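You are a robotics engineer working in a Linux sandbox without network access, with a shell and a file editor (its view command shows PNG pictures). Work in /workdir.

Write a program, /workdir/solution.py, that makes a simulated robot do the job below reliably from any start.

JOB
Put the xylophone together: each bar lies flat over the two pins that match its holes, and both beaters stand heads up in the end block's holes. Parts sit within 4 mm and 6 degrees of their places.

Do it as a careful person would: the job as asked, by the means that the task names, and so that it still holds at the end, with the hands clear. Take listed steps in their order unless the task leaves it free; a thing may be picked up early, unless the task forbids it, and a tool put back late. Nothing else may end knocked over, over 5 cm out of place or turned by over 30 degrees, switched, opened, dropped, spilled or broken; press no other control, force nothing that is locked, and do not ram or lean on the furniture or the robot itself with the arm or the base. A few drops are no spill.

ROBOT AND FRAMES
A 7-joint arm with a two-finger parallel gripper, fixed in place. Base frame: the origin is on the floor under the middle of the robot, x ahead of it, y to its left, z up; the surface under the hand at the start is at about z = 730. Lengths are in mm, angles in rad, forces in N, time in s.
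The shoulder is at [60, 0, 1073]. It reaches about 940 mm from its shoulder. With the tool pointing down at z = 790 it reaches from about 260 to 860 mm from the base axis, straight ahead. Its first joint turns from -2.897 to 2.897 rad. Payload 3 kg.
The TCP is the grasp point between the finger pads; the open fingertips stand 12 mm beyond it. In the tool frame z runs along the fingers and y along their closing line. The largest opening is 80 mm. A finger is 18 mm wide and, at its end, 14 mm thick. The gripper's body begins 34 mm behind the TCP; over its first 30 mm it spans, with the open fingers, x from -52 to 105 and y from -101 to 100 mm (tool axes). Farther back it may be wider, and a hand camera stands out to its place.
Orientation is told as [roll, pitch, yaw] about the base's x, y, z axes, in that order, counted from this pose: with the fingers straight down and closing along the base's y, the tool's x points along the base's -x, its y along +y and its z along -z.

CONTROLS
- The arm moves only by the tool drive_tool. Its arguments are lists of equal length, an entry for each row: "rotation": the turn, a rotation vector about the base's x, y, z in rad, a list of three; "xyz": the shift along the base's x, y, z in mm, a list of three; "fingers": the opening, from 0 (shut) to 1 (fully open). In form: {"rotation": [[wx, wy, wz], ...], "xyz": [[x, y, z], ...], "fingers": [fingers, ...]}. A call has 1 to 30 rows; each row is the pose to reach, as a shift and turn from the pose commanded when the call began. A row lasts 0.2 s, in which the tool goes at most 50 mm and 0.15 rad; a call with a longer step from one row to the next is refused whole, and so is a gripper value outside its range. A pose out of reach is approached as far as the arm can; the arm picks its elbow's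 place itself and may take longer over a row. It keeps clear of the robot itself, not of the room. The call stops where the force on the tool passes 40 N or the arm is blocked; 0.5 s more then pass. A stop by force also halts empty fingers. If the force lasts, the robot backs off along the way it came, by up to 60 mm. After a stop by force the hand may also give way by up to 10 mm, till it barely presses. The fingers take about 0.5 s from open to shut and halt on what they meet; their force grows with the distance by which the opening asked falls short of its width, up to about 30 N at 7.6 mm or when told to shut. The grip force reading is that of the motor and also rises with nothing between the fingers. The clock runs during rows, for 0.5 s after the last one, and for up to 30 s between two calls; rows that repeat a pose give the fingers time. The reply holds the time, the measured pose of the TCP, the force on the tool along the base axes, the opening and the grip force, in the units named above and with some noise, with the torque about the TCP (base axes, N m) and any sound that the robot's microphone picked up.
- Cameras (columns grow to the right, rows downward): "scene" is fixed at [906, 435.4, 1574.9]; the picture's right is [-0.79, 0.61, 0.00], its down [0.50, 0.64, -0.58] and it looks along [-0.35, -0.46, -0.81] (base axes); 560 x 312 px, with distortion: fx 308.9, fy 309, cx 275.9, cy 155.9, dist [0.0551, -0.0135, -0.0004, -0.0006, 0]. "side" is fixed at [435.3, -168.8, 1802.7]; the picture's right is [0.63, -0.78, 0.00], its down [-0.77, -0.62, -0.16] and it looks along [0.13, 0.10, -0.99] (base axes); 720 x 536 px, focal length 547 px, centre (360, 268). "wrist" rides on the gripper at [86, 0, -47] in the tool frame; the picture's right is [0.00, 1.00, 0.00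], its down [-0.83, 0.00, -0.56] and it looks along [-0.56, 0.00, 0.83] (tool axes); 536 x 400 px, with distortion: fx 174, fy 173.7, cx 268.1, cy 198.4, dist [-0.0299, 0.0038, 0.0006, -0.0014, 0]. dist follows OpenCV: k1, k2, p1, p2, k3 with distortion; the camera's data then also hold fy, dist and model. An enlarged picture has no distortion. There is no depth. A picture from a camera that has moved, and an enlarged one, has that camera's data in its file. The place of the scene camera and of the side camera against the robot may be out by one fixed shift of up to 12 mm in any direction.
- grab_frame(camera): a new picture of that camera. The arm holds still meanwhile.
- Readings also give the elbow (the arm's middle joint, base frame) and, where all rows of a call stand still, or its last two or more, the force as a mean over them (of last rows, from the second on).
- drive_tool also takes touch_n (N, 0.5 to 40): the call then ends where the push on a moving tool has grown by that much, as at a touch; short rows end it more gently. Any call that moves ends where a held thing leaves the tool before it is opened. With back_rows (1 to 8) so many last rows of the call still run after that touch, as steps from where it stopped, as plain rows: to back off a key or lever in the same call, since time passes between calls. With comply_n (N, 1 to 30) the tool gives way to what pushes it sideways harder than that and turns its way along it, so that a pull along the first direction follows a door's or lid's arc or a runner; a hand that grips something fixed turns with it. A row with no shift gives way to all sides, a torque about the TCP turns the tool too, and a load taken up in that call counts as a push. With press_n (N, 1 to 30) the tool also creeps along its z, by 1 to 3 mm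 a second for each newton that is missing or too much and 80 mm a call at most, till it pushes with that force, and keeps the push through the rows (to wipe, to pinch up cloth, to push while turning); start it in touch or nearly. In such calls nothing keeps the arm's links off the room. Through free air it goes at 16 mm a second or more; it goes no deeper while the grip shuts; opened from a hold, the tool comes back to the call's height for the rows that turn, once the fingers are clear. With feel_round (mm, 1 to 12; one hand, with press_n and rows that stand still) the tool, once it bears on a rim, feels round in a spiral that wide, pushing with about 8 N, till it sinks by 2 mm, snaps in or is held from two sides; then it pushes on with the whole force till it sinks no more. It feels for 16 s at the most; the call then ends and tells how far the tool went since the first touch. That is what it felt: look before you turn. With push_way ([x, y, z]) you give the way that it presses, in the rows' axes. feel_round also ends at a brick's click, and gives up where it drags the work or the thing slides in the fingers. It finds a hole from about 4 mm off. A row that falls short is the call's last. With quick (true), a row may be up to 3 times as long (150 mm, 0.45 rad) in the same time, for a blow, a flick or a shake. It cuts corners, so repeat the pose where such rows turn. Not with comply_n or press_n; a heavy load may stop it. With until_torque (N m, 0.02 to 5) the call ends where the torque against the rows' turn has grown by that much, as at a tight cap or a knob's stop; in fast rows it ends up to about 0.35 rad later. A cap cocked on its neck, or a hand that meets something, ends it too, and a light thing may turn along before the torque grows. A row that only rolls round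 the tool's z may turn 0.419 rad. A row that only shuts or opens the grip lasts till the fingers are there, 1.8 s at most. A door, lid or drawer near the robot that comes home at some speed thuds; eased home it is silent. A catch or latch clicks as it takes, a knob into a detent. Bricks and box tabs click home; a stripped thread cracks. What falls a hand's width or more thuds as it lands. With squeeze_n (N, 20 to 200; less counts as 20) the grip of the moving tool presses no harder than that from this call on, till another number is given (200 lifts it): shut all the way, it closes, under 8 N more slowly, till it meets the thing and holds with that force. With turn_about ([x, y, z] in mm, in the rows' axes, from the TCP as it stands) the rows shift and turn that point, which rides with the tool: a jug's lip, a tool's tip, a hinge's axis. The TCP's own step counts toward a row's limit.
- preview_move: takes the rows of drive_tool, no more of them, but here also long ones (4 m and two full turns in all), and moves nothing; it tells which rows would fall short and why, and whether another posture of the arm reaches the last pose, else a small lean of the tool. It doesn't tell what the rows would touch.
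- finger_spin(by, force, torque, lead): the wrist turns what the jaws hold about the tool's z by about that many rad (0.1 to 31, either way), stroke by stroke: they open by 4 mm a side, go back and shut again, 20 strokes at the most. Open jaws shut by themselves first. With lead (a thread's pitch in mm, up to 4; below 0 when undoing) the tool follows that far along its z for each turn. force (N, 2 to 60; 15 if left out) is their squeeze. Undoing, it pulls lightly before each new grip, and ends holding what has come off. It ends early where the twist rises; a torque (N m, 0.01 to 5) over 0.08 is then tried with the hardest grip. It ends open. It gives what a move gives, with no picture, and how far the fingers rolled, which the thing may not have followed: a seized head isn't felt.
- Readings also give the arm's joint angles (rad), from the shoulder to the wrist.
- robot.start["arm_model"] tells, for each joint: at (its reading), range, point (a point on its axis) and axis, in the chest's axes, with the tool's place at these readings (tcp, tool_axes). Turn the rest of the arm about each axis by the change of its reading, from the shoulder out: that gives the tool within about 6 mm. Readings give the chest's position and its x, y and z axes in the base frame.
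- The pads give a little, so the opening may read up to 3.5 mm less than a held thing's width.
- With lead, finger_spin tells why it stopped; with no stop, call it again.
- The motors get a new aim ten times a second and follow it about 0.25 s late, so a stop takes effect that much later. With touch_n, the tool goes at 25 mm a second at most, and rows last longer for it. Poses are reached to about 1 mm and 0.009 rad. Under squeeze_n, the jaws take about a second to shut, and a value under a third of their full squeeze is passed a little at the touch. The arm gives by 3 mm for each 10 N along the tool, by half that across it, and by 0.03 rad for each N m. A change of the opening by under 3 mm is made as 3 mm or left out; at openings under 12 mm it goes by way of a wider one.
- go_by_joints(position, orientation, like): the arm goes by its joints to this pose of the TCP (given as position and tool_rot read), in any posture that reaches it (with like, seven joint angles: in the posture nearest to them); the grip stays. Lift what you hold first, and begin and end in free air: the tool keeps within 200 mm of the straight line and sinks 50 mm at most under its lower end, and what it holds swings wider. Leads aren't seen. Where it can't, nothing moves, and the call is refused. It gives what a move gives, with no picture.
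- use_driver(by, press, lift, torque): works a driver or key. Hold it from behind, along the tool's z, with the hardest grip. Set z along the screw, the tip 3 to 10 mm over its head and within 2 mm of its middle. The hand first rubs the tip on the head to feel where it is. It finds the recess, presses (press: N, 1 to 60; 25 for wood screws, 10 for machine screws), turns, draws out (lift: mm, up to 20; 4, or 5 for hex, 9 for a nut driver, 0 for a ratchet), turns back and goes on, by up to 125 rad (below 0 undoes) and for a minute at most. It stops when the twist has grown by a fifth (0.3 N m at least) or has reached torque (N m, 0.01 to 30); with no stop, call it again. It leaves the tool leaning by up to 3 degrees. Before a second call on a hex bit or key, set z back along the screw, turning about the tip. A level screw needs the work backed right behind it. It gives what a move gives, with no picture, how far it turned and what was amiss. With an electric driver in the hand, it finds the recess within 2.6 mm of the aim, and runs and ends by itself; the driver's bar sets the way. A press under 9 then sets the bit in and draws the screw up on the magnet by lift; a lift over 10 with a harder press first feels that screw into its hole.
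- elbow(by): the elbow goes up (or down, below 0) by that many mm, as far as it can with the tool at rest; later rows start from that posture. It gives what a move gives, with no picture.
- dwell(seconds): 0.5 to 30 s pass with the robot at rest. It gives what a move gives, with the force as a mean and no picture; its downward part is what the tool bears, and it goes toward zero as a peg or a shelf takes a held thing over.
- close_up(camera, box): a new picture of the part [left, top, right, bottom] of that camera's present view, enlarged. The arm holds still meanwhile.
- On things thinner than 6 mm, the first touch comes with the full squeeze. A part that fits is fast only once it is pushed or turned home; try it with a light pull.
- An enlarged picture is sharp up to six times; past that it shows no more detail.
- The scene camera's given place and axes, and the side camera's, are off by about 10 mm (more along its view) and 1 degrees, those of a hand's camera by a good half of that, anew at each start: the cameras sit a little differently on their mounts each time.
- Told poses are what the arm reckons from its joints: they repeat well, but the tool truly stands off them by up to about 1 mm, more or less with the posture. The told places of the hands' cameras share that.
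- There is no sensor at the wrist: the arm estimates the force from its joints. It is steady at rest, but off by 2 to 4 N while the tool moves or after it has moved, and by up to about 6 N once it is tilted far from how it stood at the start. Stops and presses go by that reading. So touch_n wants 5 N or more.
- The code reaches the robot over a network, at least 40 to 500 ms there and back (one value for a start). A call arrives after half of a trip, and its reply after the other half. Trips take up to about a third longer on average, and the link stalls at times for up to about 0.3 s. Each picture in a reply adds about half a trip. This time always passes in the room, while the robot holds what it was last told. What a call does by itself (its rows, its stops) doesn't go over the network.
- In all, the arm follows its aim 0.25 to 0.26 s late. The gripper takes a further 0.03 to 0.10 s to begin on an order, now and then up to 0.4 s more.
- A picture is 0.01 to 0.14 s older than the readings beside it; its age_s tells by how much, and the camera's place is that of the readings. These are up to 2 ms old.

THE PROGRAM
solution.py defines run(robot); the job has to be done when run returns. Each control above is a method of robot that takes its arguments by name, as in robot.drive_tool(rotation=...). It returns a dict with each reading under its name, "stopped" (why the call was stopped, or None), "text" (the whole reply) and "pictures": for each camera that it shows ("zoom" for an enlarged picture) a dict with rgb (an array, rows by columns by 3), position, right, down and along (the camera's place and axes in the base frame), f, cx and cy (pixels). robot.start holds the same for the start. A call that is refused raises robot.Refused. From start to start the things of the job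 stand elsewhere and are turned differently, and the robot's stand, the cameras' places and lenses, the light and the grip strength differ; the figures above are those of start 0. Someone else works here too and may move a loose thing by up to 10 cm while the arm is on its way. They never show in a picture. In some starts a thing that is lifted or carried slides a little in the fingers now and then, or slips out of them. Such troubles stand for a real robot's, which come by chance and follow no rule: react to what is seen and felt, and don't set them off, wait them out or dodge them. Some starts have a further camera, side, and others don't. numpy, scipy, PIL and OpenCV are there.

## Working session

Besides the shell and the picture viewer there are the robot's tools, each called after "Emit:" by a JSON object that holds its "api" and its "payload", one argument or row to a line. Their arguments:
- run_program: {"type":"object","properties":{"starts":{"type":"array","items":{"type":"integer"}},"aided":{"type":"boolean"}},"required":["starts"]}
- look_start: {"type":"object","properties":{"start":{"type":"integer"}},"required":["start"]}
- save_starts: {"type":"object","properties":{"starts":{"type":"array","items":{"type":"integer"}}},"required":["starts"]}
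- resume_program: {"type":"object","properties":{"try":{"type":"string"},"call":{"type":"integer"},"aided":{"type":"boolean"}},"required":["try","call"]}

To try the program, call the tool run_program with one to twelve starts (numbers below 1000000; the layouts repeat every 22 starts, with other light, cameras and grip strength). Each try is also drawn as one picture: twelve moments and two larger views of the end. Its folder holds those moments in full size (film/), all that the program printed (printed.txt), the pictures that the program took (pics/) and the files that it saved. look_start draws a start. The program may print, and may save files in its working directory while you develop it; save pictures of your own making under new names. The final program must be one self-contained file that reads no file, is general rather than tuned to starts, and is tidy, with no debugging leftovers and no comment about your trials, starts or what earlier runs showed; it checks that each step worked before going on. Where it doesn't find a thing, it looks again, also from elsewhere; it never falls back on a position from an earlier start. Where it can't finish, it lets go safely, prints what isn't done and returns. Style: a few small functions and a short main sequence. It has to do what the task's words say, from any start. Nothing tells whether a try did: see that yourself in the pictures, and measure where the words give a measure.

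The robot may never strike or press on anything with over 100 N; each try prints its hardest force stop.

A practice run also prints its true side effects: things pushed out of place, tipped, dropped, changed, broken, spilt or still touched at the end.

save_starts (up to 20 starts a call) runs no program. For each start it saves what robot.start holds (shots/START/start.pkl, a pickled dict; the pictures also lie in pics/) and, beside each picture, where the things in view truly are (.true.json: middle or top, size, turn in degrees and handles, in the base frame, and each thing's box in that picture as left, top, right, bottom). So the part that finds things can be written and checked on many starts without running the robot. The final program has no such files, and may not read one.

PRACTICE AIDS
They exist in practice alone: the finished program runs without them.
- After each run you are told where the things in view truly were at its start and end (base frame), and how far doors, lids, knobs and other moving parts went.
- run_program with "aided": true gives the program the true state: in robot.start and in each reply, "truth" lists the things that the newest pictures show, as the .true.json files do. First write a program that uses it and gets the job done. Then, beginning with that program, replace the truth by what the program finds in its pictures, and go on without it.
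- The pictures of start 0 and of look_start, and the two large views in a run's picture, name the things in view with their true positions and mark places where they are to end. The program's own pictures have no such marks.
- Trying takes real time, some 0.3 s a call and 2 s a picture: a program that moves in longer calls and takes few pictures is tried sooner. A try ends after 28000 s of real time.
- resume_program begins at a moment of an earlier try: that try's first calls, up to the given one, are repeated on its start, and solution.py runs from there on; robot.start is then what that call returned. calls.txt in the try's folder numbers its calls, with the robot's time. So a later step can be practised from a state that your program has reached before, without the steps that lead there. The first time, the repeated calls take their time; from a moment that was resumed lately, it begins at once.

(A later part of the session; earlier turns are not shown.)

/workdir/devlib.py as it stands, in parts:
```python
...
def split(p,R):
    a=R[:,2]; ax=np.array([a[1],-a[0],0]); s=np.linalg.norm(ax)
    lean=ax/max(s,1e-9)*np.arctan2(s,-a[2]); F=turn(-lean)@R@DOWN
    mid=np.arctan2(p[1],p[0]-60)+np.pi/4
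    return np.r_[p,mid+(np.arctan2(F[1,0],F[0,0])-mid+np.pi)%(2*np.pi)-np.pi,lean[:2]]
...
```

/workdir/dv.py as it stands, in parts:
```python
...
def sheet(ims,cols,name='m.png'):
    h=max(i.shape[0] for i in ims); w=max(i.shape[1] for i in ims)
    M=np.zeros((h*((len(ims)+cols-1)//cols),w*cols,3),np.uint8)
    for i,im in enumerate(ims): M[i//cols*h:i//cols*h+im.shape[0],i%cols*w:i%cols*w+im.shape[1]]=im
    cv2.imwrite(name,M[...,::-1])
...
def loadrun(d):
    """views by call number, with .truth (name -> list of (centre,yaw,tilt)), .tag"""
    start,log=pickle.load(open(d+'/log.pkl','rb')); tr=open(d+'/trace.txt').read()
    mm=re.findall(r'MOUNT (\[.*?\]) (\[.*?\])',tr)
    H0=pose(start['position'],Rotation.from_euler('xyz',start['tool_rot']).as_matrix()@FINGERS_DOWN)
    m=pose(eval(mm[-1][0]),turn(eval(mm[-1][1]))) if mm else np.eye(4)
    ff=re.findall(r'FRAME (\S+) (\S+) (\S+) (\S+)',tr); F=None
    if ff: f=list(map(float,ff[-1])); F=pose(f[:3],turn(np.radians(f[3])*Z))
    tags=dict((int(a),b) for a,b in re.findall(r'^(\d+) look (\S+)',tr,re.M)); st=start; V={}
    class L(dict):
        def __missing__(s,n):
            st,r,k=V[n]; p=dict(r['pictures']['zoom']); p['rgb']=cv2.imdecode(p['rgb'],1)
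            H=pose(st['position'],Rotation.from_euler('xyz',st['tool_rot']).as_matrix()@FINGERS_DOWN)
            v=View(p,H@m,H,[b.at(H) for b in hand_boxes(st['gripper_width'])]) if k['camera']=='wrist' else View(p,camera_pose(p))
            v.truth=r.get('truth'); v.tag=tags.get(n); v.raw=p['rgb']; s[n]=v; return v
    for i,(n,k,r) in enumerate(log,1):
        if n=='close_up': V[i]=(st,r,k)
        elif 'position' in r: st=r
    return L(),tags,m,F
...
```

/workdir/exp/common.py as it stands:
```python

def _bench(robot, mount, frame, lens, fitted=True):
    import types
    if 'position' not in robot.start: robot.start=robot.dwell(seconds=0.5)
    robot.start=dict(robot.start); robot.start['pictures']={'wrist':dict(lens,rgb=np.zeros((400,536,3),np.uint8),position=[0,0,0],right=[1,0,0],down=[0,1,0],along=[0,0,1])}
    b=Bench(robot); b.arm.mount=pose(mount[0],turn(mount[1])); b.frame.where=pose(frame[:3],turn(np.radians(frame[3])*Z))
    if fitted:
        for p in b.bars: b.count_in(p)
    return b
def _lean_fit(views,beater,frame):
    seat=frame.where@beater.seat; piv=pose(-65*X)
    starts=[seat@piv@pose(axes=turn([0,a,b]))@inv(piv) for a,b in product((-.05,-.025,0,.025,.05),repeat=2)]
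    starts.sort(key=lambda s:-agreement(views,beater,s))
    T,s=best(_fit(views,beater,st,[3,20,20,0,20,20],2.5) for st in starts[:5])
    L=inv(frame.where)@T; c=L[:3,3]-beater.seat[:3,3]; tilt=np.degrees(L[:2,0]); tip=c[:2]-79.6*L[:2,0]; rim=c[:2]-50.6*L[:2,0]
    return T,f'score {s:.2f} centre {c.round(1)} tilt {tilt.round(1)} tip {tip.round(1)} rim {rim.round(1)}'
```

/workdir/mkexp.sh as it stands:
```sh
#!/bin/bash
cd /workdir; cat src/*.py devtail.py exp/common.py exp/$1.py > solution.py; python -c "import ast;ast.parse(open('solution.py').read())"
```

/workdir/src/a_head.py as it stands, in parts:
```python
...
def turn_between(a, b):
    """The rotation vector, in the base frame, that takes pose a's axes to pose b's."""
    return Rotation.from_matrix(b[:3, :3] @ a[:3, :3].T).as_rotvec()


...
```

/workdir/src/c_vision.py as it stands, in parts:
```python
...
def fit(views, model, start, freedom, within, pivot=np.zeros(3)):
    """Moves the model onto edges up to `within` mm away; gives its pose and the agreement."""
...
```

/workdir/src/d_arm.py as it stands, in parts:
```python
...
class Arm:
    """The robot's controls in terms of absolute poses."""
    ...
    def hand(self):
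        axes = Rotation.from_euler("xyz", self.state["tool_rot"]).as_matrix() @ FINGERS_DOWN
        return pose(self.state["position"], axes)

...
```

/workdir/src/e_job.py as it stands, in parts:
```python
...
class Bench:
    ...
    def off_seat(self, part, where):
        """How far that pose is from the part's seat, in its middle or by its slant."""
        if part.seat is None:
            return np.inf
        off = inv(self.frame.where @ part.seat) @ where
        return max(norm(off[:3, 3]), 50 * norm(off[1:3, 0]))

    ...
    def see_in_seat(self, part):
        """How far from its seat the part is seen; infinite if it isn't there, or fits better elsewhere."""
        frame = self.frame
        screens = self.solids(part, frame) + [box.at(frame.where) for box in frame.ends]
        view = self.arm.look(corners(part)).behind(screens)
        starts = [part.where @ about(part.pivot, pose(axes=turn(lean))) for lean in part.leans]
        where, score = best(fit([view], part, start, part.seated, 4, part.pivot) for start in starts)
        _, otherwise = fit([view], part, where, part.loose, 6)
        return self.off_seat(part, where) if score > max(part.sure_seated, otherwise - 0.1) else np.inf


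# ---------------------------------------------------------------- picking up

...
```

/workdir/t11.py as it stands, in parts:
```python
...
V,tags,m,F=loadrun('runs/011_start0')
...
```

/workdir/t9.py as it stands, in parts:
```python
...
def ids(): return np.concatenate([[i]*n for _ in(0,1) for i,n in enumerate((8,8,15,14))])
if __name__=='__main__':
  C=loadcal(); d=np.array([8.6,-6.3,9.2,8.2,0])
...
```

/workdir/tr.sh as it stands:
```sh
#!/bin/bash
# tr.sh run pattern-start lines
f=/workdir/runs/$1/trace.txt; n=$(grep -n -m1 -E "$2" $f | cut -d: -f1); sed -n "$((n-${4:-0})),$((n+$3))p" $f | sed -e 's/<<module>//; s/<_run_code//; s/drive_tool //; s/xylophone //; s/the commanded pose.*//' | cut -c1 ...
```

```bash
cd /workdir; python - <<'E'
s=open('src/e_job.py').read()
def rep(a,b):
    global s
    assert s.count(a)==1,(s.count(a),a)
    s=s.replace(a,b)
rep('''        _, otherwise = fit([view], part, where, part.loose, 6)
        return self.off_seat(part, where) if score > max(part.sure_seated, otherwise - 0.1) else np.inf
''','''        otherwise = fit([view], part, where, part.loose, 6)
        if otherwise[1] > score + 0.1:
            where, score = otherwise
        return self.off_seat(part, where) if score > part.sure_seated else np.inf
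''')
rep('"""How far from its seat the part is seen; infinite if it isn\'t there, or fits better elsewhere."""','"""How far from its seat the part is seen from where the hand is; infinite if it is not."""')
open('src/e_job.py','w').write(s)
E
cat > exp/drop.py <<'E'

_drive=Arm.drive; _RNG=[None]; _DROPPED=set(); P_DROP=dict(bar=.4,beater=.7)
def _drop_drive(self,poses,**o):
    f=sys._getframe(1); names=[]; bench=None
    while f:
        names.append(f.f_code.co_name); bench=bench or f.f_locals.get('bench'); f=f.f_back
    if _RNG[0] is None: _RNG[0]=np.random.default_rng(int(abs(self.robot.start['position'][0]*10))+SEED)
    rng=_RNG[0]
    if bench and bench.held and 'line_up' in names and 'travel' in names and bench.held not in _DROPPED:
        _DROPPED.add(bench.held)
        if rng.random()<P_DROP['bar' if isinstance(bench.held,Bar) else 'beater']:
            k=int(rng.integers(1,len(poses)+1)); first=max(k-4,0)
            if first: _drive(self,poses[:first])
            rows=poses[first:k+1]; n=len(rows)
            self.state=self.robot.drive_tool(xyz=[(r-self.aim)[:3,3].tolist() for r in rows],rotation=[turn_between(self.aim,r).tolist() for r in rows],fingers=[0.]*max(n-2,0)+[.45]*min(n,2))
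            self.aim=self.hand; _drive(self,[self.aim]*3)
            self.state=dict(self.state,stopped=f'INJECTED drop at {self.hand[:3,3].round()}'); return False
    return _drive(self,poses,**o)
Arm.drive=_drop_drive; SEED=0
E
./mkexp.sh drop; sed -i 's/exp\/common.py exp\/$1.py/exp\/common.py exp\/$1.py/' mkexp.sh; grep -h -B1 -A6 -m2 "left the tool" runs/013_start3/trace.txt runs/013_start9/trace.txt | cut -c1-170 | sed 's/q \[[^]]*\]//' | head -40
```

```text
95 drive_tool move<pick_up<fit_part 6 t 210.0 [596.8, -325.6, 814.8] [-1.1, -0.6, -1.5] w 24.0   
96 drive_tool move<travel<line_up 17 t 213.0 [654.4, -174.5, 833.0] [-1.2, -1.7, -0.8] w 0.0  stopped in row 12: the held thing lef
!! purple bar: stopped in row 12: the held thing left the tool; the commanded pose is now the measured one
97 drive_tool grip<recover<fit_part 3 t 214.5 [654.4, -174.3, 832.9] [-1.1, -1.4, -0.9] w 0.0   
98 drive_tool grip<recover<fit_part 3 t 216.2 [654.4, -174.3, 832.9] [-1.1, -1.4, -0.8] w 20.0   
99 drive_tool recover<fit_part<<module> 5 t 218.1 [653.8, -174.5, 873.4] [0.2, -1.1, -0.8] w 20.0   
100 drive_tool move<travel<hover_over 4 t 220.0 [654.9, -174.6, 898.3] [-0.8, -0.4, -0.6] w 42.9   
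101 look confirm<hover_over<pick_up 392
       TRUE purple xylophone bar [646.0, -196.0, 785.0] -34.0 0
--
81 drive_tool grip<pick_up<fit_part 3 t 150.3 [734.2, 273.9, 765.5] [0.4, -0.7, 1.2] w 24.3   
82 drive_tool move<pick_up<fit_part 6 t 151.9 [733.2, 273.2, 815.3] [0.6, 1.2, 0.5] w 0.0  stopped in row 6: the held thing left the
!! orange bar: stopped in row 6: the held thing left the tool; the commanded pose is now the measured one
83 drive_tool grip<recover<fit_part 3 t 153.1 [733.4, 273.2, 815.3] [0.6, 1.0, 0.5] w 0.0   
84 drive_tool grip<recover<fit_part 3 t 154.4 [733.4, 273.2, 815.4] [0.5, 1.3, 0.5] w 20.0   
85 drive_tool recover<fit_part<<module> 5 t 156.0 [733.0, 273.2, 855.3] [-0.4, -0.1, -1.3] w 20.0   
86 drive_tool move<travel<hover_over 4 t 157.6 [732.7, 273.1, 879.9] [0.4, -0.7, -0.1] w 42.9   
87 look confirm<hover_over<pick_up 259
       TRUE orange xylophone bar [729.0, 270.0, 755.0] -45.0 0
```

Emit:
{"api": "run_program", "payload": {
  "starts": [4,6,10,11,12,13],
  "aided": true
}}

```text
start 4: the program ran to its end; ended at 874 s after 426 calls; force stops 0; side effects: none; picture: runs/021_start4/film.png
truly, at the start (base frame, mm): red xylophone bar middle [597.0, 215.0, 755.0], turned -90.0 degrees; orange xylophone bar middle [662.0, -375.0, 755.0], turned -90.0 degrees; yellow xylophone bar middle [727.0, 215.0, 755.0], turned -90.0 degrees; green xylophone bar middle [532.0, -375.0, 755.0], turned -90.0 degrees; teal xylophone bar middle [727.0, -375.0, 755.0], turned -90.0 degrees; blue xylophone bar middle [532.0, 215.0, 755.0], turned -90.0 degrees; purple xylophone bar middle [597.0, -375.0, 755.0], turned -90.0 degrees; pink xylophone bar middle [662.0, 215.0, 755.0], turned -90.0 degrees; xylophone beater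 middle [793.0, 205.0, 762.0], turned 0.0 degrees; xylophone beater middle [793.0, -365.0, 762.0], turned 180.0 degrees
truly, at the end (base frame, mm): red xylophone bar middle [677.0, 57.0, 788.0], turned 180.0 degrees; orange xylophone bar middle [677.0, 20.0, 788.0], turned 0.0 degrees; yellow xylophone bar middle [677.0, -17.0, 788.0], turned 180.0 degrees; green xylophone bar middle [676.0, -54.0, 788.0], turned 180.0 degrees; teal xylophone bar middle [676.0, -91.0, 788.0], turned 0.0 degrees; blue xylophone bar middle [675.0, -127.0, 788.0], turned 180.0 degrees; purple xylophone bar middle [676.0, -165.0, 788.0], turned 0.0 degrees; pink xylophone bar middle [676.0, -202.0, 788.0], turned 179.0 degrees; xylophone beater middle [704.0, -237.0, 830.0], turned 96.0 degrees; xylophone beater middle [650.0, -234.0, 830.0], turned 134.0 degrees; xylophone frame middle [676.0, -80.0, 774.0], turned -90.0 degrees; plywood board middle [657.0, -80.0, 746.0], turned -90.0 degrees; red t-shirt middle [969.0, -367.0, 761.0], its own corners (two of the hem, then the upper outer ends) [[946.0, -396.0, 731.0], [954.0, -333.0, 731.0], [945.0, -280.0, 731.0], [1007.0, -406.0, 731.0]], the middle of its top edge [981.0, -346.0, 788.0], 20% lying open
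truly, parts that move: top right linen drawer slides from 0 (shut) to 304 (open) mm: 0 at the start, 0 to 0 on the way, 0 at the end
pink bar: INJECTED drop at [ 674. -113.  833.]
pink bar: it stood on its edge
blue bar: INJECTED drop at [615.  19. 834.]
green bar: INJECTED drop at [677. -54. 833.]
green bar: it is not in its seat
purple bar: INJECTED drop at [ 638. -271.  833.]
purple bar: the fingers do not get hold of it
yellow bar: INJECTED drop at [709. 132. 833.]
yellow bar: it is not where it was
beater: INJECTED drop at [783. 168. 912.]
beater: INJECTED drop at [ 745. -344.  912.]
beater: there is no room to take it
beater: there is no room to take it
beater: the fingers do not get hold of it
beater: the fingers do not get hold of it
beater: it does not go into the hole
the xylophone is together

start 6: the program ran to its end; ended at 2621 s after 1321 calls; force stops 0; side effects: none; picture: runs/021_start6/film.png
truly, at the start (base frame, mm): red xylophone bar middle [270.0, 645.0, 755.0], turned -45.0 degrees; orange xylophone bar middle [733.0, 274.0, 755.0], turned -45.0 degrees; yellow xylophone bar middle [362.0, 737.0, 755.0], turned -45.0 degrees; green xylophone bar middle [641.0, 182.0, 755.0], turned -45.0 degrees; teal xylophone bar middle [779.0, 320.0, 755.0], turned -45.0 degrees; blue xylophone bar middle [224.0, 599.0, 755.0], turned -45.0 degrees; purple xylophone bar middle [687.0, 228.0, 755.0], turned -45.0 degrees; pink xylophone bar middle [316.0, 691.0, 755.0], turned -45.0 degrees; xylophone beater middle [416.0, 776.0, 762.0], turned 45.0 degrees; xylophone beater middle [818.0, 373.0, 762.0], turned -135.0 degrees
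truly, at the end (base frame, mm): red xylophone bar middle [438.0, 590.0, 788.0], turned -135.0 degrees; orange xylophone bar middle [484.0, 543.0, 788.0], turned 34.0 degrees; yellow xylophone bar middle [491.0, 538.0, 801.0], turned 45.0 degrees; green xylophone bar middle [516.0, 512.0, 788.0], turned 45.0 degrees; teal xylophone bar middle [543.0, 485.0, 788.0], turned 45.0 degrees; blue xylophone bar middle [569.0, 459.0, 788.0], turned -135.0 degrees; purple xylophone bar middle [595.0, 434.0, 788.0], turned -135.0 degrees; pink xylophone bar middle [621.0, 407.0, 788.0], turned -136.0 degrees; xylophone beater middle [628.0, 364.0, 830.0], turned -84.0 degrees; xylophone beater middle [751.0, 439.0, 747.0], turned 159.0 degrees; xylophone frame middle [535.0, 493.0, 774.0], turned -45.0 degrees; plywood board middle [521.0, 479.0, 746.0], turned -45.0 degrees; red t-shirt middle [945.0, 496.0, 761.0], its own corners (two of the hem, then the upper outer ends) [[949.0, 460.0, 731.0], [909.0, 510.0, 731.0], [866.0, 541.0, 731.0], [999.0, 496.0, 731.0]], the middle of its top edge [938.0, 521.0, 788.0], 20% lying open; folded blue t-shirt middle [1088.0, 329.0, 761.0], turned -45.0 degrees
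truly, parts that move: top right linen drawer slides from 0 (shut) to 304 (open) mm: 0 at the start, 0 to 0 on the way, 0 at the end
orange bar: stopped in row 4: the held thing left the tool; the commanded pose is now the measured one
orange bar: INJECTED drop at [464. 564. 833.]
orange bar: it is not in its seat
orange bar: there is no room to take it
purple bar: INJECTED drop at [621. 374. 833.]
purple bar: it does not go over the pins
purple bar: a pose is out of reach
purple bar: a pose is out of reach
purple bar: a pose is out of reach
purple bar: it does not go over the pins
yellow bar: INJECTED drop at [370. 723. 836.]
yellow bar: it is not in its seat
yellow bar: it is not in its seat
yellow bar: it is not in its seat
yellow bar: it is not in its seat
yellow bar: it is not in its seat
red bar: INJECTED drop at [438. 590. 833.]
red bar: it is not in its seat
orange bar: there is no room to take it
orange bar: it is not to be seen
yellow bar: it is not in its seat
yellow bar: it is not in its seat
yellow bar: it is not in its seat
yellow bar: it is not in its seat
yellow bar: it is not in its seat
yellow bar: it is not in its seat
beater: INJECTED drop at [791. 370. 910.]
beater: there is no room to take it
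beater: INJECTED drop at [625. 384. 887.]
beater: there is no room to take it
beater: there is no room to take it
yellow bar: it is not in its seat
yellow bar: it is not in its seat
yellow bar: it is not in its seat
yellow bar: it is not in its seat
yellow bar: it is not in its seat
yellow bar: stopped in row 6: the held thing left the tool; the commanded pose is now the measured one
orange bar: it is not to be seen
beater: there is no room to take it
beater: there is no room to take it
yellow bar: it is not in its seat
yellow bar: it is not in its seat
yellow bar: it is not in its seat
yellow bar: it does not go over the pins
yellow bar: it is not in its seat
yellow bar: it is not in its seat
orange bar: it is not to be seen
beater: there is no room to take it
beater: there is no room to take it
yellow bar: it is not in its seat
yellow bar: it is not in its seat
yellow bar: it is not in its seat
yellow bar: it is not in its seat
yellow bar: it is not in its seat
yellow bar: it is not in its seat
orange bar: it is not to be seen
beater: there is no room to take it
beater: there is no room to take it
not done: yellow bar, orange bar, beater

start 10: the program ran to its end; ended at 1031 s after 373 calls; force stops 0; side effects: none; picture: runs/021_start10/film.png
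truly, at the start (base frame, mm): red xylophone bar middle [597.0, 315.0, 755.0], turned -90.0 degrees; orange xylophone bar middle [662.0, -275.0, 755.0], turned -90.0 degrees; yellow xylophone bar middle [727.0, 315.0, 755.0], turned -90.0 degrees; green xylophone bar middle [532.0, -275.0, 755.0], turned -90.0 degrees; teal xylophone bar middle [727.0, -275.0, 755.0], turned -90.0 degrees; blue xylophone bar middle [532.0, 315.0, 755.0], turned -90.0 degrees; purple xylophone bar middle [597.0, -275.0, 755.0], turned -90.0 degrees; pink xylophone bar middle [662.0, 315.0, 755.0], turned -90.0 degrees; xylophone beater middle [793.0, 305.0, 762.0], turned 0.0 degrees; xylophone beater middle [793.0, -265.0, 762.0], turned 180.0 degrees; xylophone frame middle [677.0, 20.0, 774.0], turned -90.0 degrees; plywood board middle [657.0, 20.0, 746.0], turned -90.0 degrees
truly, at the end (base frame, mm): red xylophone bar middle [677.0, 158.0, 788.0], turned -180.0 degrees; orange xylophone bar middle [647.0, -184.0, 748.0], turned -25.0 degrees; yellow xylophone bar middle [677.0, 83.0, 788.0], turned -180.0 degrees; green xylophone bar middle [677.0, 47.0, 788.0], turned 0.0 degrees; teal xylophone bar middle [677.0, 10.0, 788.0], turned 0.0 degrees; blue xylophone bar middle [677.0, -27.0, 788.0], turned 180.0 degrees; purple xylophone bar middle [677.0, -64.0, 788.0], turned 1.0 degrees; pink xylophone bar middle [677.0, -102.0, 788.0], turned 180.0 degrees; xylophone beater middle [649.0, -137.0, 830.0], turned -171.0 degrees; xylophone beater middle [657.0, -260.0, 753.0], turned -69.0 degrees; xylophone frame middle [677.0, 20.0, 774.0], turned -90.0 degrees; plywood board middle [657.0, 20.0, 746.0], turned -90.0 degrees; red t-shirt middle [969.0, -267.0, 761.0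], its own corners (two of the hem, then the upper outer ends) [[946.0, -296.0, 731.0], [954.0, -232.0, 731.0], [945.0, -180.0, 731.0], [1007.0, -306.0, 731.0]], the middle of its top edge [981.0, -245.0, 788.0], 20% lying open
truly, parts that move: top right linen drawer slides from 0 (shut) to 304 (open) mm: 0 at the start, 0 to 0 on the way, 0 at the end
orange bar: INJECTED drop at [670. -78. 833.]
orange bar: there is no room to take it
red bar: INJECTED drop at [632. 248. 833.]
red bar: it is not where it was
orange bar: there is no room to take it
orange bar: there is no room to take it
beater: INJECTED drop at [ 705. -155.  911.]
beater: it is not where it was
beater: it is not where it was
beater: it is not where it was
beater: it is not where it was
beater: it is not where it was
beater: INJECTED drop at [793. 319. 911.]
beater: it is not where it was
beater: it is not where it was
beater: it is not where it was
beater: the fingers do not get hold of it
beater: there is no room to take it
orange bar: there is no room to take it
orange bar: there is no room to take it
beater: there is no room to take it
beater: it is not where it was
beater: the fingers do not get hold of it
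beater: there is no room to take it
not done: orange bar, beater

start 11: the program ran to its end; ended at 739 s after 289 calls; force stops 0; side effects: none; picture: runs/021_start11/film.png
truly, at the start (base frame, mm): red xylophone bar middle [597.0, 215.0, 755.0], turned -90.0 degrees; orange xylophone bar middle [662.0, -375.0, 755.0], turned -90.0 degrees; yellow xylophone bar middle [727.0, 215.0, 755.0], turned -90.0 degrees; green xylophone bar middle [532.0, -375.0, 755.0], turned -90.0 degrees; teal xylophone bar middle [727.0, -375.0, 755.0], turned -90.0 degrees; blue xylophone bar middle [532.0, 215.0, 755.0], turned -90.0 degrees; purple xylophone bar middle [597.0, -375.0, 755.0], turned -90.0 degrees; pink xylophone bar middle [662.0, 215.0, 755.0], turned -90.0 degrees; xylophone beater middle [793.0, 205.0, 762.0], turned 0.0 degrees; xylophone beater middle [793.0, -365.0, 762.0], turned 180.0 degrees
truly, at the end (base frame, mm): red xylophone bar middle [676.0, 55.0, 788.0], turned -180.0 degrees; orange xylophone bar middle [645.0, -284.0, 748.0], turned -20.0 degrees; yellow xylophone bar middle [676.0, -20.0, 788.0], turned -179.0 degrees; green xylophone bar middle [677.0, -57.0, 788.0], turned 1.0 degrees; teal xylophone bar middle [677.0, -93.0, 788.0], turned 1.0 degrees; blue xylophone bar middle [677.0, -130.0, 788.0], turned -178.0 degrees; purple xylophone bar middle [677.0, -168.0, 788.0], turned 0.0 degrees; pink xylophone bar middle [678.0, -204.0, 788.0], turned -180.0 degrees; xylophone beater middle [775.0, -81.0, 750.0], turned 172.0 degrees; xylophone beater middle [650.0, -239.0, 830.0], turned 26.0 degrees; xylophone frame middle [677.0, -83.0, 774.0], turned -89.0 degrees; plywood board middle [657.0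, -80.0, 746.0], turned -90.0 degrees; red t-shirt middle [969.0, -367.0, 761.0], its own corners (two of the hem, then the upper outer ends) [[946.0, -396.0, 731.0], [954.0, -333.0, 731.0], [945.0, -280.0, 731.0], [1007.0, -406.0, 731.0]], the middle of its top edge [981.0, -346.0, 788.0], 20% lying open
truly, parts that move: top right linen drawer slides from 0 (shut) to 304 (open) mm: 0 at the start, 0 to 0 on the way, 0 at the end
green bar: INJECTED drop at [667. -76. 834.]
green bar: it stood on its edge
orange bar: INJECTED drop at [ 669. -179.  834.]
orange bar: there is no room to take it
teal bar: INJECTED drop at [ 709. -263.  834.]
orange bar: there is no room to take it
orange bar: there is no room to take it
beater: INJECTED drop at [ 730. -113.  912.]
beater: there is no room to take it
beater: INJECTED drop at [ 704. -312.  912.]
beater: there is no room to take it
beater: there is no room to take it
orange bar: there is no room to take it
orange bar: there is no room to take it
beater: there is no room to take it
beater: there is no room to take it
not done: orange bar, beater

start 12: the program ran to its end; ended at 1475 s after 634 calls; force stops 0; side effects: none; picture: runs/021_start12/film.png
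truly, at the start (base frame, mm): red xylophone bar middle [597.0, 315.0, 755.0], turned -90.0 degrees; orange xylophone bar middle [662.0, -275.0, 755.0], turned -90.0 degrees; yellow xylophone bar middle [727.0, 315.0, 755.0], turned -90.0 degrees; green xylophone bar middle [532.0, -275.0, 755.0], turned -90.0 degrees; teal xylophone bar middle [727.0, -275.0, 755.0], turned -90.0 degrees; blue xylophone bar middle [532.0, 315.0, 755.0], turned -90.0 degrees; purple xylophone bar middle [597.0, -275.0, 755.0], turned -90.0 degrees; pink xylophone bar middle [662.0, 315.0, 755.0], turned -90.0 degrees; xylophone beater middle [793.0, 305.0, 762.0], turned 0.0 degrees; xylophone beater middle [793.0, -265.0, 762.0], turned 180.0 degrees; xylophone frame middle [677.0, 20.0, 774.0], turned -90.0 degrees; plywood board middle [657.0, 20.0, 746.0], turned -90.0 degrees
truly, at the end (base frame, mm): red xylophone bar middle [674.0, 98.0, 802.0], turned 180.0 degrees; orange xylophone bar middle [677.0, 121.0, 788.0], turned -1.0 degrees; yellow xylophone bar middle [678.0, 83.0, 788.0], turned -179.0 degrees; green xylophone bar middle [677.0, 46.0, 788.0], turned 0.0 degrees; teal xylophone bar middle [677.0, 10.0, 800.0], turned 0.0 degrees; blue xylophone bar middle [676.0, -7.0, 788.0], turned 180.0 degrees; purple xylophone bar middle [677.0, -65.0, 788.0], turned 0.0 degrees; pink xylophone bar middle [677.0, -103.0, 788.0], turned 180.0 degrees; xylophone beater middle [651.0, -139.0, 830.0], turned -125.0 degrees; xylophone beater middle [705.0, -138.0, 830.0], turned 66.0 degrees; xylophone frame middle [677.0, 20.0, 774.0], turned -90.0 degrees; plywood board middle [657.0, 20.0, 746.0], turned -90.0 degrees
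truly, parts that move: top right linen drawer slides from 0 (shut) to 304 (open) mm: 0 at the start, 0 to 0 on the way, 0 at the end
pink bar: INJECTED drop at [670. 107. 833.]
blue bar: INJECTED drop at [677. -28. 832.]
blue bar: it is not in its seat
blue bar: it stood on its edge
blue bar: it stood on its edge
blue bar: it stood on its edge
blue bar: it stood on its edge
teal bar: it does not go over the pins
teal bar: it does not go over the pins
teal bar: it does not go over the pins
teal bar: it does not go over the pins
teal bar: it does not go over the pins
teal bar: it does not go over the pins
yellow bar: it does not line up
red bar: INJECTED drop at [648. 214. 833.]
red bar: it stood on its edge
red bar: it does not line up
red bar: stopped in row 6: the held thing left the tool; the commanded pose is now the measured one
red bar: there is no room to take it
blue bar: it stood on its edge
blue bar: it stood on its edge
blue bar: it stood on its edge
blue bar: it stood on its edge
blue bar: there is no room to take it
teal bar: it is not in its seat
teal bar: there is no room to take it
red bar: there is no room to take it
red bar: there is no room to take it
beater: INJECTED drop at [ 791. -276.  911.]
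beater: INJECTED drop at [761. 220. 933.]
blue bar: there is no room to take it
blue bar: the fingers do not get hold of it
blue bar: it is not where it was
blue bar: the fingers do not get hold of it
blue bar: it is not where it was
blue bar: the fingers do not get hold of it
teal bar: there is no room to take it
teal bar: there is no room to take it
red bar: there is no room to take it
red bar: there is no room to take it
not done: blue bar, teal bar, red bar

start 13: the program ran to its end; ended at 716 s after 318 calls; force stops 0; side effects: none; picture: runs/021_start13/film.png
truly, at the start (base frame, mm): red xylophone bar middle [597.0, 265.0, 755.0], turned -90.0 degrees; orange xylophone bar middle [662.0, -325.0, 755.0], turned -90.0 degrees; yellow xylophone bar middle [727.0, 265.0, 755.0], turned -90.0 degrees; green xylophone bar middle [532.0, -325.0, 755.0], turned -90.0 degrees; teal xylophone bar middle [727.0, -325.0, 755.0], turned -90.0 degrees; blue xylophone bar middle [532.0, 265.0, 755.0], turned -90.0 degrees; purple xylophone bar middle [597.0, -325.0, 755.0], turned -90.0 degrees; pink xylophone bar middle [662.0, 265.0, 755.0], turned -90.0 degrees; xylophone beater middle [793.0, 255.0, 762.0], turned 0.0 degrees; xylophone beater middle [793.0, -315.0, 762.0], turned 180.0 degrees; xylophone frame middle [677.0, -30.0, 774.0], turned -90.0 degrees; plywood board middle [657.0, -30.0, 746.0], turned -90.0 degrees
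truly, at the end (base frame, mm): red xylophone bar middle [677.0, 107.0, 788.0], turned 180.0 degrees; orange xylophone bar middle [677.0, 70.0, 788.0], turned 0.0 degrees; yellow xylophone bar middle [677.0, 33.0, 788.0], turned 180.0 degrees; green xylophone bar middle [675.0, -4.0, 788.0], turned 1.0 degrees; teal xylophone bar middle [676.0, -40.0, 788.0], turned 0.0 degrees; blue xylophone bar middle [677.0, -78.0, 788.0], turned 179.0 degrees; purple xylophone bar middle [675.0, -115.0, 788.0], turned 0.0 degrees; pink xylophone bar middle [677.0, -152.0, 788.0], turned 180.0 degrees; xylophone beater middle [704.0, -187.0, 830.0], turned -112.0 degrees; xylophone beater middle [648.0, -186.0, 830.0], turned 55.0 degrees; xylophone frame middle [677.0, -30.0, 774.0], turned -90.0 degrees; plywood board middle [657.0, -30.0, 746.0], turned -90.0 degrees; red t-shirt middle [969.0, -317.0, 761.0], its own corners (two of the hem, then the upper outer ends) [[946.0, -346.0, 731.0], [954.0, -283.0, 731.0], [945.0, -230.0, 731.0], [1007.0, -356.0, 731.0]], the middle of its top edge [981.0, -296.0, 788.0], 20% lying open
truly, parts that move: top right linen drawer slides from 0 (shut) to 304 (open) mm: 0 at the start, 0 to 0 on the way, 0 at the end
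green bar: INJECTED drop at [ 542. -303.  833.]
beater: INJECTED drop at [ 786. -326.  912.]
beater: it is not seen in the hand
beater: it does not line up
the xylophone is together
```

```bash
cd /workdir; cat > lastlook.py <<'E'
from dv import *
def before(d,msg,k=0,tag='confirm'):
    tr=open(f'runs/{d}/trace.txt').read(); ps=[m.start() for m in re.finditer(re.escape('!! '+msg),tr)]
    return int(re.findall(r'^(\d+) look '+tag,tr[:ps[k]],re.M)[-1])
if __name__=='__main__':
    ims=[]
    for a in sys.argv[1:]:
        d,msg,k=a.split('|'); n=before(d,msg,int(k)); V,*_=loadrun('runs/'+d); im=V[n].raw.copy()
        cv2.putText(im,f'{d} {n} {msg[:30]}',(4,14),0,.45,(255,255,0),1); ims.append(im)
    sheet(ims,3)
E
python lastlook.py '021_start6|orange bar: there is no|0' '021_start6|beater: there is no|0' '021_start10|orange bar: there is no|0' '021_start10|beater: it is not where|0' '021_start10|beater: there is no|0' '021_start11|beater: there is no|0' '021_start12|blue bar: it stood|0' '021_start12|red bar: there is no|0' '021_start4|beater: there is no|0'
```

```text
(no output)
```

View /workdir/m.png

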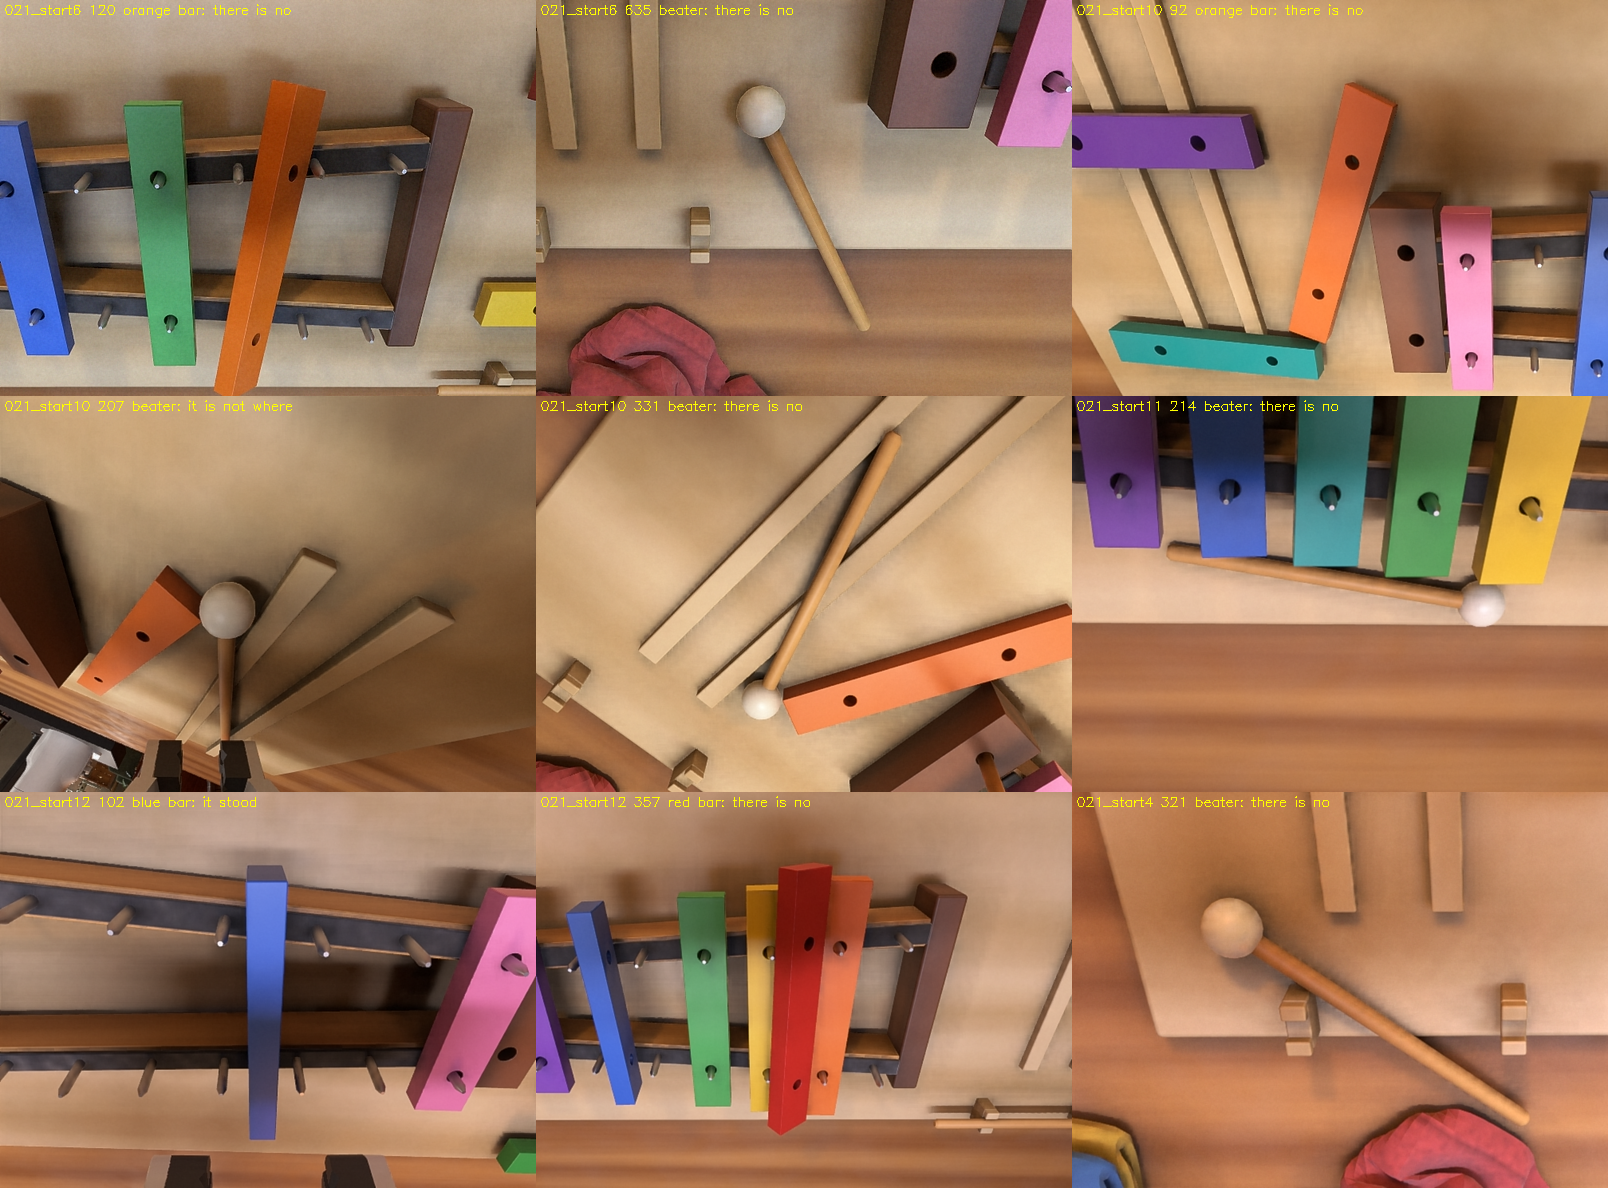

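```bash
cd /workdir; f() { ./tr.sh "$@" | sed 's/q \[[^]]*\]//' | grep -v -E "TRUE.*(shirt|board|drawer)" ; }; echo "--- 6 purple"; f 021_start6 'purple bar: INJECTED' 62 0 135 | grep -v -E "^ +TRUE (red|orange|yellow|green|teal|blue|pink|beater|frame)|grip<|^<lis"; echo "--- 10 beater"; f 021_start10 'beater: it is not where' 0 14 150
```

```text
--- 6 purple
!! purple bar: INJECTED drop at [621. 374. 833.]
132 _drop_drive<back_off<recover 5 t 279.6 [620.8, 374.7, 883.0] [-1.1, -0.6, -0.1] w 17.1   
133 _drop_drive<move<travel 7 t 281.7 [600.2, 353.9, 989.1] [0.4, -0.8, 0.9] w 17.1   
134 look survey<find_again<fit_part 161
       TRUE purple bar [655.0, 302.0, 748.0] 32.0 180
see_     loose purple bar 1.00 [654.4 301.4 748.4 31.8 0.0 0.0] from [658.3 302.3 739.1 33.0 0.0 0.0]
see_     loose purple bar 1.00 [654.4 301.4 748.4 31.8 0.0 0.0] from [640.3 299.3 773.1 30.0 0.0 0.0]
see_     loose purple bar 0.58 [670.4 314.5 763.9 29.8 -9.5 -11.2] from [683.8 318.8 739.1 33.0 0.0 0.0]
see_     loose purple bar 0.69 [658.8 299.5 736.2 32.6 4.1 64.3] from [659.8 296.3 739.1 30.0 0.0 90.0]
see_     loose purple bar 0.79 [656.4 301.3 742.4 32.1 2.1 44.0] from [641.8 293.3 773.1 33.0 0.0 90.0]
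see_     loose purple bar 0.67 [597.2 287.4 842.7 30.5 -6.5 82.5] from [614.8 293.3 811.1 30.0 0.0 90.0]
see_     loose purple bar 0.64 [626.4 310.6 865.8 33.3 7.6 82.1] from [646.3 308.3 773.1 36.0 0.0 90.0]
135 look confirm<<genexpr><see_part 577
conf     loose purple bar 0.95 [655.1 301.7 747.0 31.7 0.0 0.0] from [654.4 301.4 748.4 31.8 0.0 0.0]
136 _drop_drive<move<travel 20 t 297.6 [613.8, 304.0, 876.2] [-0.2, -0.4, 0.2] w 43.1   
137 _drop_drive<move<travel 11 t 300.5 [619.3, 279.8, 822.9] [-1.3, -1.2, -0.4] w 43.1   
138 look confirm<hover_over<pick_up 332
conf     loose purple bar 0.98 [653.7 301.7 747.7 31.8 0.0 0.0] from [655.1 301.7 747.0 31.7 0.0 0.0]
139 _drop_drive<move<pick_up 3 t 304.8 [612.0, 275.9, 780.6] [0.5, -1.4, 0.6] w 43.1   
140 _drop_drive<feel_to<take_hold 7 t 306.8 [618.1, 279.1, 758.8] [-0.7, -1.0, -0.3] w 43.1   
142 _drop_drive<move<pick_up 6 t 310.1 [617.8, 279.8, 808.0] [0.1, -0.5, -1.7] w 24.4   
143 _drop_drive<move<travel 20 t 314.8 [621.1, 386.0, 859.5] [-1.6, -1.6, -0.1] w 24.4   
144 _drop_drive<move<travel 15 t 318.5 [624.4, 462.5, 834.0] [-0.7, 0.0, -0.7] w 24.4   
145 look line_up<seat_bar<fit_part 161
       TRUE purple bar [595.0, 433.0, 821.0] -135.0 177
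    see_in_hand purple bar 1.00 [594.5 432.7 821.1 45.1 3.5 0.0] moved [-0.2 0.2 -2.3 -0.2 3.4 0.0] hand 36.5 0.2 24.7 -179.8 -20.6 -0.
    see_frame frame 0.79 [535.2 492.7 741.1 45.0 0.0 0.0] moved [0.1 -0.2 0.0 -0.0 0.0 0.0] 
146 _drop_drive<move<travel 4 t 320.7 [624.8, 462.6, 833.5] [0.4, -1.8, -1.0] w 24.4   
147 look line_up<seat_bar<fit_part 161
       TRUE purple bar [594.0, 433.0, 823.0] -135.0 180
    see_in_hand purple bar 1.00 [594.3 432.4 823.0 44.8 0.3 -0.0] moved [-0.0 -0.0 -0.0 -0.0 0.1 0.0] hand 36.6 0.2 24.8 -179.8 -20.7 -
    see_frame frame 0.76 [535.2 492.7 741.1 45.0 0.0 0.0] moved [0.1 0.0 0.0 0.0 0.0 0.0] 
148 _drop_drive<move<seat_bar 3 t 322.8 [624.6, 462.5, 825.9] [0.5, -0.5, 0.5] w 24.4   
149 _drop_drive<feel_to<seat_bar 10 t 324.6 [624.3, 462.5, 818.9] [-0.4, -1.2, -0.1] w 24.4   RE
!! purple bar: it does not go over the pins
151 _drop_drive<recover<fit_part 4 t 327.3 [624.3, 462.2, 854.1] [-0.7, -0.8, -0.1] w 24.4   
152 _drop_drive<move<travel 4 t 328.9 [623.2, 461.3, 833.9] [-1.0, -0.3, 0.3] w 24.4   
153 look line_up<seat_bar<fit_part 161
       TRUE purple bar [593.0, 431.0, 824.0] -135.0 179
    see_in_hand purple bar 1.00 [592.8 430.8 823.9 45.3 -0.2 0.2] moved [-0.1 -0.0 0.1 0.0 0.0 -0.0] hand 36.7 0.2 24.7 -179.8 -20.7 -0
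    see_frame frame 0.84 [535.2 492.7 741.1 44.9 0.0 0.0] moved [-0.0 -0.1 0.0 -0.1 0.0 0.0] 
154 _drop_drive<move<seat_bar 3 t 330.5 [623.3, 461.4, 830.0] [-0.5, 0.1, -0.2] w 24.4   REACH
!! purple bar: a pose is out of reach
156 _drop_drive<recover<fit_part 4 t 333.4 [623.6, 461.5, 864.0] [-0.7, -0.4, -0.3] w 24.4   
157 _drop_drive<move<travel 4 t 335.0 [623.9, 461.8, 833.1] [-0.6, -1.2, -0.2] w 24.4   
158 look line_up<seat_bar<fit_part 161
       TRUE purple bar [594.0, 432.0, 823.0] -135.0 180
    see_in_hand purple bar 1.00 [593.4 431.6 822.8 44.8 0.1 -0.3] moved [0.1 0.0 0.0 0.0 -0.1 0.0] hand 36.6 0.2 24.7 -179.8 -20.6 -0.0
    see_frame frame 0.83 [535.2 492.8 741.1 44.9 0.0 0.0] moved [0.0 0.1 0.0 0.0 0.0 0.0] 
159 _drop_drive<move<seat_bar 3 t 336.6 [623.9, 461.9, 829.8] [-0.4, -0.7, -0.3] w 24.4   REACH
!! purple bar: a pose is out of reach
161 _drop_drive<recover<fit_part 4 t 339.4 [623.8, 462.6, 864.1] [-1.4, -0.9, -0.4] w 24.4   
162 _drop_drive<move<travel 4 t 341.0 [624.3, 462.5, 833.7] [-0.6, -1.2, -0.8] w 24.4   
163 look line_up<seat_bar<fit_part 161
    see_in_hand purple bar 1.00 [593.8 432.3 823.4 44.9 0.1 0.1] moved [-0.0 -0.0 -0.0 0.0 0.0 -0.0] hand 36.6 0.2 24.7 -179.8 -20.6 -0
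    see_frame frame 0.83 [535.0 492.6 741.1 45.0 0.0 0.0] moved [-0.2 -0.0 0.0 0.1 0.0 0.0] 
--- 10 beater
conf     loose beater 0.83 [792.5 305.5 762.3 90.0 0.0 0.0] from [824.4 312.2 727.8 97.1 6.9 -0.4]
201 look confirm<<genexpr><see_part 843
conf     loose beater 0.83 [792.6 305.5 762.2 90.0 0.0 0.0] from [823.4 312.0 729.0 95.9 5.6 -0.2]
202 _drop_drive<move<travel 20 t 481.7 [648.5, -268.3, 986.6] [-1.2, 2.1, -1.0] w 0.0   
203 look survey<find_again<fit_part 161
see_     loose beater 0.83 [709.3 -191.4 658.3 -33.0 22.9 1.7] from [667.7 -203.3 738.9 -24.0 0.0 0.0]
see_     loose beater 0.78 [715.7 -194.2 659.1 -23.7 0.0 0.0] from [648.2 -209.3 772.9 -22.0 0.0 0.0]
see_     loose beater 0.85 [710.0 -248.0 647.7 22.2 25.0 -0.4] from [667.7 -257.3 738.9 22.0 0.0 0.0]
204 look confirm<<genexpr><see_part 626
conf     loose beater 0.90 [681.5 -251.9 737.0 19.5 -16.2 -0.2] from [710.0 -248.0 647.7 22.2 25.0 -0.4]
205 _drop_drive<move<travel 20 t 497.1 [666.2, -259.2, 884.2] [-2.4, 0.1, 0.3] w 17.0   
206 _drop_drive<move<travel 18 t 501.4 [680.4, -252.6, 803.2] [-1.2, 0.9, -1.7] w 17.0   
207 look confirm<hover_over<pick_up 213
conf     loose beater 0.26 [705.3 -246.6 769.1 15.8 17.1 -0.1] from [681.5 -251.9 737.0 19.5 -16.2 -0.2]
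!! beater: it is not where it was
```

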